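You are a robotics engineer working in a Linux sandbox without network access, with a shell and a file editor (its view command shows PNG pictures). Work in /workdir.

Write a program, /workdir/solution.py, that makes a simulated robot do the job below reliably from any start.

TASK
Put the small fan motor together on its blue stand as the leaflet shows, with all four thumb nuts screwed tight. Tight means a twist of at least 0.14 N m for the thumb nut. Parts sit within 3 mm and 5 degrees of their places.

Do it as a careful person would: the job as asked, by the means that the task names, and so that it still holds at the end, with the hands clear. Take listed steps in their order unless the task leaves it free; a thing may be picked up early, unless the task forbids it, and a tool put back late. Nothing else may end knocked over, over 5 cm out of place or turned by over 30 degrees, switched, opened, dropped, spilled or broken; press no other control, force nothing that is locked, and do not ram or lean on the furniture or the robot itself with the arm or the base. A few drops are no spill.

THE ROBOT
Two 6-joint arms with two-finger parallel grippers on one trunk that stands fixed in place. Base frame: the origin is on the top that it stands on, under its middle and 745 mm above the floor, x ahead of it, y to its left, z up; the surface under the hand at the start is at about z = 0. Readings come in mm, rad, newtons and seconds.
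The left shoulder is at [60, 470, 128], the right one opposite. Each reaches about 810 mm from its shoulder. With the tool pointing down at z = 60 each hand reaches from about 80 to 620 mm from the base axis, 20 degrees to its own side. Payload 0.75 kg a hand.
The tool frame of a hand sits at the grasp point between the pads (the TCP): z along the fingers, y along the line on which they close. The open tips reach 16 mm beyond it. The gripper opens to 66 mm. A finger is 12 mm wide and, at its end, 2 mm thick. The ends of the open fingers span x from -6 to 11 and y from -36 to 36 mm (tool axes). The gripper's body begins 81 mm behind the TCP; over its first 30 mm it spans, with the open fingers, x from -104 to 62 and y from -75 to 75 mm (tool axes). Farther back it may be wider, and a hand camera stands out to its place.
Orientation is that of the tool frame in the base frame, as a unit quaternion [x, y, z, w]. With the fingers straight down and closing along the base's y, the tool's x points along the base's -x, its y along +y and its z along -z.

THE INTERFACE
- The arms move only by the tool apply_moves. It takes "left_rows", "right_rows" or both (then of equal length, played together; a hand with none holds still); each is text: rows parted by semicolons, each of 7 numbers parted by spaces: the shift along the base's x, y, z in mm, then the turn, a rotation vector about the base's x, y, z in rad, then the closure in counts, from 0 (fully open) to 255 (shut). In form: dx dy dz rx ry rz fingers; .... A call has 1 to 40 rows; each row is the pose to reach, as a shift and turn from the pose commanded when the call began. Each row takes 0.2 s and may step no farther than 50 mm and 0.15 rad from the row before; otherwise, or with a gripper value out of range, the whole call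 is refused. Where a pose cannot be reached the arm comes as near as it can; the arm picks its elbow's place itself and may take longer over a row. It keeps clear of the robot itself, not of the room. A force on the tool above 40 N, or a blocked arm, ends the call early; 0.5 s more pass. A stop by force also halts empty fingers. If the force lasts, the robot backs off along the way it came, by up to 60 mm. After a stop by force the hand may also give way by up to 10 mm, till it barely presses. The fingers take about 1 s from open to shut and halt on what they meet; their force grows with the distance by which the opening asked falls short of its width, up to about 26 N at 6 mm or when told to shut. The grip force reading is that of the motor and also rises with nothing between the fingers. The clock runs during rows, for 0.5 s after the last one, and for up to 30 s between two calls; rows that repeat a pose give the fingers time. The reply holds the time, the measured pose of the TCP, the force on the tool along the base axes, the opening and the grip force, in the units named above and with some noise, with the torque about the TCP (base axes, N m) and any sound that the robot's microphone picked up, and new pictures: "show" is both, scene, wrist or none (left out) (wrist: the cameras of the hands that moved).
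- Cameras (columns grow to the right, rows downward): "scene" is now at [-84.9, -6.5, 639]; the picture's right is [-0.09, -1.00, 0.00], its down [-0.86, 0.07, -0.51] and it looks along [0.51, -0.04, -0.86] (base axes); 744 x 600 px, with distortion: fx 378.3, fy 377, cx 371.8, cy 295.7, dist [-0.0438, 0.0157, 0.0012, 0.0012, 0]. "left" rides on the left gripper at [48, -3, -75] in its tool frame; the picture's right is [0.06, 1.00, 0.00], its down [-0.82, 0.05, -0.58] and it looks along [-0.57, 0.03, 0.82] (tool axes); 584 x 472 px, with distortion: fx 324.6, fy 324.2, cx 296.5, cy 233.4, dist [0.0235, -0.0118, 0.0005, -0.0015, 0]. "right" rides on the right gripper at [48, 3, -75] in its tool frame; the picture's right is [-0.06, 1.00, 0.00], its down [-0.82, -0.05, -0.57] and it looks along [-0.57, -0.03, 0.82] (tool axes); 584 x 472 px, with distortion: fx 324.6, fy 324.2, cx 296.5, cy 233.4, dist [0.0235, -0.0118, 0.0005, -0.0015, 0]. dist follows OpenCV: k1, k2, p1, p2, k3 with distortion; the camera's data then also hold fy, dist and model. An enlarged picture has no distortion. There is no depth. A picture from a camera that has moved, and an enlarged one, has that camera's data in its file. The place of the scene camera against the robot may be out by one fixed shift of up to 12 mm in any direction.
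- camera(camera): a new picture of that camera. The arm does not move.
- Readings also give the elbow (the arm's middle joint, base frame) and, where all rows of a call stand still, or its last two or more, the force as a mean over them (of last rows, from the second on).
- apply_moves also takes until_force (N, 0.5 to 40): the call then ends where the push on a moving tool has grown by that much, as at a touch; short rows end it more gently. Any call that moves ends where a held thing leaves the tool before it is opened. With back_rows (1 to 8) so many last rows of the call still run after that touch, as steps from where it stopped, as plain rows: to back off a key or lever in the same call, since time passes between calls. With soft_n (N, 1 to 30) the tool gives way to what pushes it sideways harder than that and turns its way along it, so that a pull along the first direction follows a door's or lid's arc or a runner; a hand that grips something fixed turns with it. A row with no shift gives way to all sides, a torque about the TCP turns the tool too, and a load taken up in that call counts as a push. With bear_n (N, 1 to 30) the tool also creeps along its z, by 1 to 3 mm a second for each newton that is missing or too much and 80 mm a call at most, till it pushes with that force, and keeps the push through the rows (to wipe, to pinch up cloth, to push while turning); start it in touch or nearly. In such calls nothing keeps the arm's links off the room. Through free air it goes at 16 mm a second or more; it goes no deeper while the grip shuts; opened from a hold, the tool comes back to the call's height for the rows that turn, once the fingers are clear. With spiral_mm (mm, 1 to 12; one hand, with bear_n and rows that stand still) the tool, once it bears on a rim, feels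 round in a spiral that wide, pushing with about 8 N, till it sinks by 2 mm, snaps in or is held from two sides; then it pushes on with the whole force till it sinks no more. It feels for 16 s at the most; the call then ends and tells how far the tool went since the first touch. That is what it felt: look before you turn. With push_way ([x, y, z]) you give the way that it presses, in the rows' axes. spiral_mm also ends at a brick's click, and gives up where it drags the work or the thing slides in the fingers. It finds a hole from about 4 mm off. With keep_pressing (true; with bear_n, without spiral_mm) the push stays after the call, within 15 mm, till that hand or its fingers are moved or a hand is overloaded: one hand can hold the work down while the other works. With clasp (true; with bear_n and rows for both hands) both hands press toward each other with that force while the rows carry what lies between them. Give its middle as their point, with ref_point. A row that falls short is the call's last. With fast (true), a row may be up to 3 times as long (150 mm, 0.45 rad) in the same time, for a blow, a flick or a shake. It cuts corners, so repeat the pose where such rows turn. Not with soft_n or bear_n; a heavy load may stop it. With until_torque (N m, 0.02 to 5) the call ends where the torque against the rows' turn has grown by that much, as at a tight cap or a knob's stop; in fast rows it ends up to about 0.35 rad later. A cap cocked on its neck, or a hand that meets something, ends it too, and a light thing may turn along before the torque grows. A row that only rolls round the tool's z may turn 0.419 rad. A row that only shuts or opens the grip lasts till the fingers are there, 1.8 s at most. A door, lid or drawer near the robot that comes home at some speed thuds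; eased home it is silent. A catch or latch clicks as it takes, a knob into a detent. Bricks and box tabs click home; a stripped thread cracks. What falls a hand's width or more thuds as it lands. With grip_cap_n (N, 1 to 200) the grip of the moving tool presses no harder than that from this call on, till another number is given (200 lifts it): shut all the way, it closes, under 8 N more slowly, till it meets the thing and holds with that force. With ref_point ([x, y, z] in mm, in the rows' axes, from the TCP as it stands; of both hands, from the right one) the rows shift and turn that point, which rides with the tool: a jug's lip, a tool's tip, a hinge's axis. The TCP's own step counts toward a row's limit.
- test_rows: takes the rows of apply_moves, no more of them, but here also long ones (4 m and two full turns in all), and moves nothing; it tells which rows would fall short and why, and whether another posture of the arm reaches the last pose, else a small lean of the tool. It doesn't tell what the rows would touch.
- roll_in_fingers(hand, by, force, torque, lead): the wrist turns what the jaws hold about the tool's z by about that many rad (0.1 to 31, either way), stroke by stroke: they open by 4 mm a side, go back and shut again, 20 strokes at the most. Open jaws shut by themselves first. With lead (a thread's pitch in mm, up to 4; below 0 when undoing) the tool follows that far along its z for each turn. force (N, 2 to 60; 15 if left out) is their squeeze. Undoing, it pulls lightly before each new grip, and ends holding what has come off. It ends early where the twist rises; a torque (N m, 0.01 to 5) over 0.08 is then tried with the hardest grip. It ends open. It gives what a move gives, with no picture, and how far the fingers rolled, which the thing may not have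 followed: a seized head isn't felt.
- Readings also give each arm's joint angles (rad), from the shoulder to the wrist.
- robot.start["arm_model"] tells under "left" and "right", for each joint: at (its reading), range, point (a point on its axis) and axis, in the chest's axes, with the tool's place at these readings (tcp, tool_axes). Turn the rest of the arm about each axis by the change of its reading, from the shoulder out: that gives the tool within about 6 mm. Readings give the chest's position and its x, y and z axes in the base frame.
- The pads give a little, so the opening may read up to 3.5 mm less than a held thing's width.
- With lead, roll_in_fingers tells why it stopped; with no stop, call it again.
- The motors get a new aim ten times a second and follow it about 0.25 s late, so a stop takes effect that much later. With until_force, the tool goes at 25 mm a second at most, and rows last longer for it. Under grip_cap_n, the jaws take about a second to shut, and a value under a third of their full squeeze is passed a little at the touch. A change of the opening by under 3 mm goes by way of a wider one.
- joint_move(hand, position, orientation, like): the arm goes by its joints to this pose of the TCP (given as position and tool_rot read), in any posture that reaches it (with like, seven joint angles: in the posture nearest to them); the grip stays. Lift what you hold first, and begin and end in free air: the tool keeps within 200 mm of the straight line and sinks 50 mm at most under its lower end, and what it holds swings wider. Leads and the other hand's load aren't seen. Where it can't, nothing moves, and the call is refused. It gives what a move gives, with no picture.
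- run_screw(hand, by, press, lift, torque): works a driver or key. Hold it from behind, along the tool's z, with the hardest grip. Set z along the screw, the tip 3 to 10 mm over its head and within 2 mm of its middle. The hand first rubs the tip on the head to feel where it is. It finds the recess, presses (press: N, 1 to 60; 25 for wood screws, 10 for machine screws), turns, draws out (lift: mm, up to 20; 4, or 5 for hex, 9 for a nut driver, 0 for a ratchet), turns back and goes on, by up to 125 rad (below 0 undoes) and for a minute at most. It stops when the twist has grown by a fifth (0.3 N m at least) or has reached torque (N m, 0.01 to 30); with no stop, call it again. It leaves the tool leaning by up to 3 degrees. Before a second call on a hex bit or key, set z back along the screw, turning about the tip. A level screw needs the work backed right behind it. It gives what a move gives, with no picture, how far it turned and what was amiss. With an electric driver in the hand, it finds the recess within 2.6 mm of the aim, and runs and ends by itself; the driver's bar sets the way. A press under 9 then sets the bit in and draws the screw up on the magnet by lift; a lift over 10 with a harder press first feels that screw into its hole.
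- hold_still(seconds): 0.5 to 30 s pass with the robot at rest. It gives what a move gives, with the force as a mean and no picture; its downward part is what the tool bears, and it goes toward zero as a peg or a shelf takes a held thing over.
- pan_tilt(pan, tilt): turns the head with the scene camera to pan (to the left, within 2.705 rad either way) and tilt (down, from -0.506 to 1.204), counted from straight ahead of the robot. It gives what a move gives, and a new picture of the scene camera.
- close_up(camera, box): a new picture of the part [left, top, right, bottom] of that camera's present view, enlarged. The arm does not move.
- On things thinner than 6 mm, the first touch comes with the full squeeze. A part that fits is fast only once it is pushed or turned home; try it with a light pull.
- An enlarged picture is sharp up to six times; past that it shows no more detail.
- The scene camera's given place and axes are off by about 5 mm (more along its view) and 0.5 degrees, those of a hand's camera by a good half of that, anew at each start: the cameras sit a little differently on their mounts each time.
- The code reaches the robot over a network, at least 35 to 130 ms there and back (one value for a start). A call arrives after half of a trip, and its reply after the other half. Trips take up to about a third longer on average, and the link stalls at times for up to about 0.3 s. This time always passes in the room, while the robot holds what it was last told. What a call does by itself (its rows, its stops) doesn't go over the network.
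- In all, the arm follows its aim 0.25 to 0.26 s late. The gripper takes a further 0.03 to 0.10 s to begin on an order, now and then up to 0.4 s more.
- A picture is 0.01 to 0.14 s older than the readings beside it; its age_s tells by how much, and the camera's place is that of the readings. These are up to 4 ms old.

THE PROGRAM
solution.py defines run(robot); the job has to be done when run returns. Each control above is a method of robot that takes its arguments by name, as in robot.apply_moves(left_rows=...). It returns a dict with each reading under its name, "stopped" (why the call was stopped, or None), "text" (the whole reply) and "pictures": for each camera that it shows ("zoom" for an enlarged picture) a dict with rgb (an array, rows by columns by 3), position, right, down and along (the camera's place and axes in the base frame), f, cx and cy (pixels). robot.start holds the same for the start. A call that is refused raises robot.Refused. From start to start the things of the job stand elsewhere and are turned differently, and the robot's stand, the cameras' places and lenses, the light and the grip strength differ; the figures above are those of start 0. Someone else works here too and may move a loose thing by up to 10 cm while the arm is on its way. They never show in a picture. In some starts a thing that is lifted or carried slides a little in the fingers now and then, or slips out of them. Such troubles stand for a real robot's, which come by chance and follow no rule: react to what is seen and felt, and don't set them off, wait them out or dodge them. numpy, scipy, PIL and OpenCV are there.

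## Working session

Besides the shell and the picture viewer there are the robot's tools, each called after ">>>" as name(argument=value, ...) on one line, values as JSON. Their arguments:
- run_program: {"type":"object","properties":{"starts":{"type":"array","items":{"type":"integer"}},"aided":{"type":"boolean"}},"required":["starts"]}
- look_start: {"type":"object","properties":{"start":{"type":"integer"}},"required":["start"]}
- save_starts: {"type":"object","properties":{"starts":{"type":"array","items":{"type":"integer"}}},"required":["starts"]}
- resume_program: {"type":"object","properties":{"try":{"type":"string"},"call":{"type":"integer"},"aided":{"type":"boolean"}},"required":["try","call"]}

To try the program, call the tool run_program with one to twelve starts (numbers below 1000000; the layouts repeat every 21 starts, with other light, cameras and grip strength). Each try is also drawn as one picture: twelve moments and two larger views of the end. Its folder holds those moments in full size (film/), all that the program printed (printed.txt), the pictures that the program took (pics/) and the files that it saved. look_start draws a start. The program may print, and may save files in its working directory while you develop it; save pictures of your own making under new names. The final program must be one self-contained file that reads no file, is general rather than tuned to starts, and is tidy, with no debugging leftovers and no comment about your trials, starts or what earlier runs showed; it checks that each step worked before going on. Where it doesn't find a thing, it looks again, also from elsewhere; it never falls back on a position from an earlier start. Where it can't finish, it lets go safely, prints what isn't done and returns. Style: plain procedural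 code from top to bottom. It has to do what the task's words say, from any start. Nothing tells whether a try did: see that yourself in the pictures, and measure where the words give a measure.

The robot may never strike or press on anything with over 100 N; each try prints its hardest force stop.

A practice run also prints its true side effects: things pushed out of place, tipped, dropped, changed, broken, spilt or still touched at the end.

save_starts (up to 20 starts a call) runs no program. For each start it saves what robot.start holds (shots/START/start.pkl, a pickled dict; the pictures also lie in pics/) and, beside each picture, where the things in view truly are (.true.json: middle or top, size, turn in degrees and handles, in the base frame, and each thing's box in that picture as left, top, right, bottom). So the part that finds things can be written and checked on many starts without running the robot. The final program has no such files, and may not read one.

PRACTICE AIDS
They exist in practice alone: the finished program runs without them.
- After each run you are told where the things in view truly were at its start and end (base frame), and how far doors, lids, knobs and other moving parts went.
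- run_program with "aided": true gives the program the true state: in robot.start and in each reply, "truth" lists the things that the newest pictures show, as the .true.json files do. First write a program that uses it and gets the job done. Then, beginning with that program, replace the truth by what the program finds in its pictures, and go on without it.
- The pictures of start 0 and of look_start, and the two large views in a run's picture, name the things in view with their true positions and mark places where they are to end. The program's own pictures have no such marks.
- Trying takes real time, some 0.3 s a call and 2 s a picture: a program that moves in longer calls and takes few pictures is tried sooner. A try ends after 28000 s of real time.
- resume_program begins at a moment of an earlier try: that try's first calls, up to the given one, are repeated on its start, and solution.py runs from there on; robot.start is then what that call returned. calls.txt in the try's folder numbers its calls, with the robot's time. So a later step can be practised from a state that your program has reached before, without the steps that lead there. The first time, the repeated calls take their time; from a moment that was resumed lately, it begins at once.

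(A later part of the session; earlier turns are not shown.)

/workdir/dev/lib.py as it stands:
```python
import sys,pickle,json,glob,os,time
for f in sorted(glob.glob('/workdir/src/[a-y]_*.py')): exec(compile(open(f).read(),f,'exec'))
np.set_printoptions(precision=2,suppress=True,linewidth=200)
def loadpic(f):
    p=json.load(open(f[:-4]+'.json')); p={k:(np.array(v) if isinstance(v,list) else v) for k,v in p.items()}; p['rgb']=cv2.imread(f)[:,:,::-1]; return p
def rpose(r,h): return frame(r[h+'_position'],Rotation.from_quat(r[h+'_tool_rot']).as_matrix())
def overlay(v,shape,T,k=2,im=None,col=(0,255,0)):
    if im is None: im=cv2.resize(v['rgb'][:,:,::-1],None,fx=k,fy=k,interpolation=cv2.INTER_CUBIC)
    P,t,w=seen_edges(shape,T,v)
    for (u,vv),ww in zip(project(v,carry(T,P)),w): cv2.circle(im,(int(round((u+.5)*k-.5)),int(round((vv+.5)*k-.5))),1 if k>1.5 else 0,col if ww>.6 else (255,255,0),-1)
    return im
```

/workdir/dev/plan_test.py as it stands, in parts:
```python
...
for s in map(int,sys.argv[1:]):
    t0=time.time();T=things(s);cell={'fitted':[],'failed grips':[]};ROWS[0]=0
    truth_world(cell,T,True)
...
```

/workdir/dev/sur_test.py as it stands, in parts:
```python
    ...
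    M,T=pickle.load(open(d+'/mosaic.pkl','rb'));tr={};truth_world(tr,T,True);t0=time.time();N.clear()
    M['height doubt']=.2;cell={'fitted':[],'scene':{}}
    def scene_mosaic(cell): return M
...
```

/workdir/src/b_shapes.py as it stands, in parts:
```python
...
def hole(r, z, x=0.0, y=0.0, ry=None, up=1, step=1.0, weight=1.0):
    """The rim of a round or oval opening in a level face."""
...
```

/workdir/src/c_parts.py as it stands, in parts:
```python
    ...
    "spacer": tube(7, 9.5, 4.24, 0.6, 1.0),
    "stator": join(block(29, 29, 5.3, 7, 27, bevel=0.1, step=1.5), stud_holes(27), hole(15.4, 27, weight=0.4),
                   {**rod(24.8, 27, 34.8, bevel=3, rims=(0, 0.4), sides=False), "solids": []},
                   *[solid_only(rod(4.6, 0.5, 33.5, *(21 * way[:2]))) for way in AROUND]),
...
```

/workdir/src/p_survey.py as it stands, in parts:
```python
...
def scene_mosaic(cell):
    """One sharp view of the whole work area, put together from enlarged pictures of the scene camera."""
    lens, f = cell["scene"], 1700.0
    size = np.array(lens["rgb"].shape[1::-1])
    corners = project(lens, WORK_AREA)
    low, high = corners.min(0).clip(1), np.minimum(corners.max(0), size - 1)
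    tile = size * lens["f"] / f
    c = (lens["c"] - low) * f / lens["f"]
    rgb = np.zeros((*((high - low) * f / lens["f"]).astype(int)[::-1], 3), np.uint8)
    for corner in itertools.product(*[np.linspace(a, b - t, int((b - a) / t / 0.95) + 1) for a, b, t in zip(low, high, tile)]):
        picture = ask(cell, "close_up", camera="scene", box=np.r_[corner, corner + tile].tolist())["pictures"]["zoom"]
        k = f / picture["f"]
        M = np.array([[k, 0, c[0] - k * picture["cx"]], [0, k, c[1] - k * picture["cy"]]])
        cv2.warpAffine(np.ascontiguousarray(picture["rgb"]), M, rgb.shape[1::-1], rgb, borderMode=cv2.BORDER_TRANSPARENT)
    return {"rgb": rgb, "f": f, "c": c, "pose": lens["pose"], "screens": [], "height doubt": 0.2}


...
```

```bash
cd /workdir && python3 - <<'EOF'
s=open('src/c_parts.py').read()
s=s.replace('''hole(15.4, 27, weight=0.4),
''','''hole(15.4, 27, weight=0.4),
                   hole(21, 0.3, weight=0),''').replace("weight=0),                   {","weight=0), {")
open('src/c_parts.py','w').write(s)
EOF
sed -i 's/"height doubt": 0.2/"height doubt": 1.5/' src/p_survey.py; sed -i "s/'height doubt'\]=.2/'height doubt']=1.5/" dev/sur_test.py; python3 dev/sur_test.py | cut -c1-200; sed -i "s/'failed grips':\[\]}/'failed grips':[]}/" dev/plan_test.py; (python3 dev/plan_test.py 0 1 2 3 4 5 6 7 8 9 > /tmp/p1 &  python3 dev/plan_test.py 10 11 12 13 14 15 16 17 18 19 20 > /tmp/p2; wait; cat /tmp/p1 /tmp/p2)
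```

```text
_start1 8.5s board [-0.5  0.9  0. ] leaflet [6.  1.4 0. ] 14 192 st76 co87 be89 ho54 ho41 ho23 nu74 nu53 nu60 nu65 nu31 nu32 nu40 nu31 nu31 nu28 bu72 bu68 sp82 ro66 ri67 ri67
start15 2.9s board [-0.5  1.   0. ] leaflet [6.4 1.4 0. ] 14 163 st90 co87 be92 ho58 nu74 nu79 nu74 nu73 bu64 bu67 sp80 ro70 ri66 ri63
start16 9.0s board [-0.4 -0.6  0. ] leaflet None 14 187 st48 st22 st20 st25 st17 co83 be93 ho53 ho33 ho20 nu75 nu44 nu69 nu74 nu41 nu30 nu27 nu36 nu31 bu79 bu62 sp80 ro66 ri66 ri68
   nut 6.9 0.44 178.0 71.0
start18 4.7s board [-0.6  0.9  0. ] leaflet [ 4.6 -0.   0. ] 14 242 st92 co86 be90 ho60 nu71 nu70 nu68 nu71 bu78 bu70 sp81 ro29 ro62 ri28 ri35 ri28 ri71 ri30 ri66
   rotor 9.7 0.62 0.0 0.0
start19 6.9s board [-0.4 -0.7  0. ] leaflet [5.4 1.3 0. ] 14 137 st77 co85 be90 ho58 nu72 nu66 nu74 nu74 bu79 bu76 sp70 ro29 ro64 ri76 ri66
   rotor 3.2 0.64 0.0 0.0
_start7 5.0s board [-0.5  0.8  0. ] leaflet [7.1 0.5 0. ] 14 320 st82 co87 be86 ho58 nu72 nu68 nu73 nu63 bu79 bu72 sp80 ro62 ri34 ri28 ri71 ri75
_start8 5.2s board [-0.5  0.8  0. ] leaflet None 14 260 st89 co86 be92 ho53 ho34 ho31 nu73 nu73 nu75 nu64 bu68 bu66 sp79 ro48 ro67 ri65 ri63
   rotor 4.0 0.67 0.0 0.0
_start9 7.3s board [-0.5  0.8  0. ] leaflet [6.3 0.5 0. ] 14 131 st83 co85 be93 ho59 nu71 nu77 nu71 nu77 bu71 bu74 sp79 ro29 ro71 ri37 ri38 ri72 ri16 ri25 ri67
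   ring 0.4 0.67 34.0 40.0
   rotor 2.5 0.71 0.0 0.0
0 12.1s rows 1071 bush:l(50,w32,28)>-135 | ring:l(50,w44,27)>-135 | stat:l(10,w66,3)>-90 | roto:r(20,w40,2)>60 | spac:l(20,w32,8)>-45 | bell:l(10,w66,4)>-90 | bush:l(20,w32,6)>-60 | ring:l(20,w44,4)>-45 | cove:r(20,w46,4)>60 | nut:r(0,w38,6)>-150 | nut:l(0,w38,9)>90 | nut:r(0,w38,22)>-150 | nut:r(20,w38,40) RELAY 2.0 1 | nut:l(0,w38,7)>90 []
1 16.3s rows 1295 bush:r(35,w32,26)>45 | ring:l(50,w44,29)>45 | stat:l(10,w66,4)>-90 | roto:l(20,w40,0)>-60 | spac:l(20,w32,6)>-45 | bell:l(20,w66,6)>-90 | bush:l(50,w22,58)>30 | ring:l(20,w44,3)>-45 | cove:r(28,w46,9)>60 | nut:l(0,w38,5)>90 | nut:r(0,w38,35) RELAY 2.0 1 | nut:l(0,w38,5)>90 | nut:r(0,w38,35) RELAY 2.0 1 | nut:l(0,w38,5)>105 | nut:r(0,w38,37) RELAY 2.0 1 | nut:l(0,w38,7)>105 []
2 11.7s rows 1062 bush:r(35,w32,26)>45 | ring:l(50,w44,29)>-135 | stat:l(10,w66,4)>-90 | roto:l(20,w40,0)>-60 | spac:l(20,w32,14)>-45 | bell:l(10,w66,4)>-90 | bush:r(20,w32,11)>60 | ring:r(20,w44,4)>45 | cove:r(20,w46,2)>60 | nut:l(0,w38,5)>90 | nut:r(0,w38,9)>-150 | nut:l(0,w38,28)>90 | nut:l(20,w38,51) RELAY 2.0 1 | nut:r(0,w38,18)>-150 []
3 11.2s rows 1055 bush:r(35,w32,26)>45 | ring:l(50,w44,29)>-135 | stat:l(10,w66,3)>-90 | roto:l(20,w40,0)>-60 | spac:l(20,w32,7)>-45 | bell:l(10,w66,4)>-90 | bush:l(20,w32,5)>-60 | ring:r(20,w44,8)>45 | cove:r(20,w46,2)>60 | nut:r(0,w38,6)>-150 | nut:l(0,w38,8)>90 | nut:r(0,w38,18)>-150 | nut:r(20,w38,39) RELAY 2.0 1 | nut:l(0,w38,7)>90 []
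4 12.0s rows 1194 bush:r(35,w32,25)>45 | ring:l(50,w44,32)>45 | stat:l(20,w66,6)>-90 | roto:l(20,w40,0)>-60 | spac:l(20,w32,7)>-45 | bell:l(10,w66,3)>-90 | bush:l(20,w32,6)>-60 | ring:l(10,w44,9)>-90 | cove:r(28,w46,6)>60 | nut:l(0,w38,5)>90 | nut:r(0,w38,35) RELAY 2.0 1 | nut:l(0,w38,5)>90 | nut:r(0,w38,35) RELAY 2.0 1 | nut:l(0,w38,5)>105 | nut:r(0,w38,37) RELAY 2.0 1 | nut:l(0,w38,7)>105 []
5 10.9s rows 1171 bush:r(35,w32,24)>45 | ring:l(50,w44,28)>45 | stat:l(10,w66,4)>-90 | roto:l(20,w40,0)>-60 | spac:l(20,w32,7)>-45 | bell:l(10,w66,4)>-90 | bush:l(20,w32,6)>-60 | ring:l(20,w44,3)>-45 | cove:r(28,w46,9)>60 | nut:l(0,w38,5)>90 | nut:l(0,w38,4)>90 | nut:r(0,w38,35) RELAY 2.0 1 | nut:l(0,w38,5)>105 | nut:r(0,w38,37) RELAY 2.0 1 | nut:l(0,w38,7)>105 []
6 8.0s rows 1015 bush:l(50,w32,28)>-135 | ring:l(50,w44,26)>-135 | stat:l(10,w66,3)>-90 | roto:r(20,w40,2)>60 | spac:r(20,w32,5)>60 | bell:l(10,w66,6)>-90 | bush:l(20,w32,5)>-60 | ring:l(20,w44,3)>-45 | cove:r(20,w46,4)>60 | nut:l(0,w38,5)>90 | nut:r(0,w38,8)>-150 | nut:r(0,w38,18)>-150 | nut:l(10,w38,42) RELAY 0.0 1 | nut:l(0,w38,5)>90 []
7 12.3s rows 1087 bush:r(35,w32,27)>45 | ring:r(50,w44,27)>135 | stat:l(10,w66,7)>-90 | roto:l(20,w40,0)>-60 | spac:l(20,w32,6)>-45 | bell:l(10,w66,4)>-90 | bush:l(20,w32,6)>-60 | ring:l(20,w44,4)>-45 | cove:r(20,w46,3)>60 | nut:r(0,w38,6)>-150 | nut:r(0,w38,16)>-150 | nut:r(0,w38,33) RELAY 2.0 1 | nut:l(0,w38,5)>90 | nut:r(35,w38,44) RELAY 4.8 1 | nut:l(0,w38,7)>90 []
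8 9.5s rows 1040 bush:l(35,w32,32)>-135 | ring:l(50,w44,36)>45 | stat:l(10,w66,4)>-90 | roto:l(20,w40,1)>-60 | spac:l(20,w32,5)>-45 | bell:l(10,w66,4)>-90 | bush:l(20,w32,6)>-60 | ring:l(20,w44,3)>-45 | cove:r(20,w46,6)>60 | nut:l(0,w38,5)>90 | nut:l(0,w38,5)>90 | nut:l(0,w38,9)>90 | nut:r(0,w38,21)>-150 []
9 9.1s rows 1183 bush:r(35,w32,26)>45 | ring:l(50,w44,26)>45 | stat:l(10,w66,4)>-90 | roto:r(28,w40,4)>60 | spac:l(20,w32,8)>-45 | bell:l(10,w66,3)>-90 | bush:l(20,w32,5)>-60 | ring:l(20,w44,5)>-45 | cove:r(28,w46,7)>60 | nut:l(0,w38,5)>90 | nut:l(0,w38,3)>90 | nut:r(0,w38,35) RELAY 2.0 1 | nut:l(0,w38,5)>105 | nut:r(10,w38,40) RELAY 2.0 1 | nut:l(0,w38,7)>105 []
10 13.2s rows 987 bush:r(35,w32,25)>45 | ring:l(50,w44,28)>-135 | stat:l(10,w66,4)>-90 | roto:l(28,w40,2)>-60 | spac:l(20,w32,6)>-45 | bell:l(10,w66,4)>-90 | bush:l(20,w32,11)>-60 | ring:l(20,w44,4)>-45 | cove:r(20,w46,4)>60 | nut:l(0,w38,5)>90 | nut:r(0,w38,8)>-150 | nut:r(0,w38,16)>-150 | nut:r(0,w38,35) RELAY 2.0 1 | nut:l(0,w38,7)>90 []
11 8.7s rows 918 bush:r(35,w32,25)>45 | ring:l(50,w44,29)>-135 | stat:l(10,w66,3)>-90 | roto:l(20,w40,0)>-60 | spac:l(20,w32,5)>-45 | bell:l(10,w66,5)>-90 | bush:l(20,w32,6)>-60 | ring:l(20,w44,3)>-45 | cove:r(20,w46,4)>60 | nut:l(0,w38,5)>90 | nut:l(0,w38,5)>90 | nut:r(0,w38,8)>-150 | nut:r(0,w38,16)>-150 []
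12 8.8s rows 957 bush:l(50,w32,28)>-135 | ring:l(50,w44,27)>-135 | stat:l(10,w66,4)>-90 | roto:l(20,w40,0)>-60 | spac:l(20,w32,5)>-45 | bell:l(10,w66,4)>-90 | bush:l(20,w32,8)>-60 | ring:l(20,w44,3)>-45 | cove:r(20,w46,5)>60 | nut:l(0,w38,5)>90 | nut:l(0,w38,5)>90 | nut:r(0,w38,8)>-150 | nut:r(20,w38,52) RELAY 0.0 1 | nut:r(0,w38,16)>-150 []
13 12.4s rows 1045 bush:r(35,w32,24)>45 | ring:r(50,w44,33)>135 | stat:l(10,w66,5)>-90 | roto:r(20,w40,2)>60 | spac:l(20,w32,8)>-45 | bell:l(10,w66,5)>-90 | bush:l(20,w32,6)>-60 | ring:r(20,w44,7)>45 | cove:r(20,w46,2)>60 | nut:l(0,w38,5)>90 | nut:r(0,w38,8)>-150 | nut:r(0,w38,17)>-150 | nut:r(0,w38,36) RELAY 2.0 1 | nut:l(0,w38,7)>90 []
14 11.4s rows 1164 bush:l(50,w32,27)>45 | ring:l(50,w44,26)>45 | stat:l(10,w66,3)>-90 | roto:r(28,w40,4)>60 | spac:l(20,w32,8)>-45 | bell:l(10,w66,4)>-90 | bush:l(20,w32,5)>-60 | ring:r(28,w44,9)>45 | cove:r(28,w46,6)>60 | nut:l(0,w38,5)>90 | nut:l(0,w38,3)>90 | nut:l(0,w38,3)>105 | nut:l(0,w38,6)>105 ['travel left to [105.3 -56.   62.9] room 10 z 323']
15 12.3s rows 960 bush:r(35,w32,27)>45 | ring:l(50,w44,29)>45 | stat:l(10,w66,4)>-90 | roto:l(28,w40,2)>-60 | spac:l(20,w32,8)>-45 | bell:l(10,w66,3)>-90 | bush:l(20,w32,6)>-60 | ring:l(20,w44,4)>-45 | cove:l(35,w46,5)>-60 | nut:l(0,w38,5)>90 | nut:l(0,w38,6)>90 | nut:r(0,w38,12)>-135 | nut:l(0,w38,19)>90 ['travel left to [ 96.  -29.7  62.9] room 4 z 323', 'travel left to [327.   95.  210.9] room 11 z 323']
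16 14.3s rows 1243 bush:r(35,w32,26)>45 | ring:l(50,w44,28)>45 | stat:l(10,w66,3)>-90 | roto:l(20,w40,0)>-60 | spac:l(20,w32,7)>-45 | bell:l(10,w66,3)>-90 | bush:l(50,w22,77)>-150 | ring:l(20,w44,4)>-45 | cove:r(20,w46,7)>60 | nut:r(0,w38,10)>-135 | nut:l(0,w38,18)>90 | nut:r(0,w38,36) RELAY 2.0 1 | nut:l(0,w38,5)>90 | nut:l(-40,w38,44) RELAY 0.0 1 | nut:l(0,w38,3)>90 []
17 11.4s rows 1278 bush:r(35,w32,26)>45 | ring:l(50,w44,28)>45 | stat:l(10,w66,3)>-90 | roto:r(28,w40,4)>60 | spac:l(20,w32,9)>-45 | bell:l(10,w66,3)>-90 | bush:l(20,w32,6)>-60 | ring:l(20,w44,4)>-45 | cove:r(28,w46,9)>60 | nut:l(0,w38,8)>90 | nut:l(0,w38,12)>90 | nut:r(0,w38,35) RELAY 2.0 1 | nut:l(0,w38,5)>105 | nut:r(0,w38,37) RELAY 2.0 1 | nut:l(0,w38,7)>105 []
18 11.4s rows 1185 bush:l(50,w32,27)>-135 | ring:l(50,w44,25)>-135 | stat:l(10,w66,3)>-90 | roto:r(20,w40,2)>60 | spac:l(20,w32,9)>-45 | bell:l(10,w66,4)>-90 | bush:r(20,w32,9)>60 | ring:l(35,w44,11)>-45 | cove:r(20,w46,4)>60 | nut:l(0,w38,5)>90 | nut:r(0,w38,8)>-150 | nut:r(0,w38,17)>-150 | nut:r(0,w38,36) RELAY 2.0 1 | nut:l(0,w38,7)>90 []
19 11.0s rows 1231 bush:r(35,w32,28)>45 | ring:l(50,w44,27)>45 | stat:l(20,w66,10)>-90 | roto:r(28,w40,4)>60 | spac:l(20,w32,10)>-45 | bell:l(10,w66,3)>-90 | bush:l(20,w32,5)>-60 | ring:l(20,w44,4)>-45 | cove:r(28,w46,8)>60 | nut:l(0,w38,5)>90 | nut:l(0,w38,4)>90 | nut:r(0,w38,35) RELAY 2.0 1 | nut:l(0,w38,5)>105 | nut:r(0,w38,37) RELAY 2.0 1 | nut:l(0,w38,7)>105 []
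20 10.5s rows 1131 bush:l(50,w32,27)>45 | ring:l(50,w44,27)>45 | stat:l(10,w66,3)>-90 | roto:r(28,w40,4)>60 | spac:l(20,w32,8)>-45 | bell:l(10,w66,3)>-90 | bush:l(20,w32,6)>-60 | ring:l(20,w44,4)>-45 | cove:l(20,w46,2)>-30 | nut:l(0,w38,3)>90 | nut:l(0,w38,7)>90 | nut:r(0,w38,35) RELAY 2.0 1 | nut:l(0,w38,5)>105 | nut:r(0,w38,37) RELAY 2.0 1 | nut:l(0,w38,7)>105 []
```

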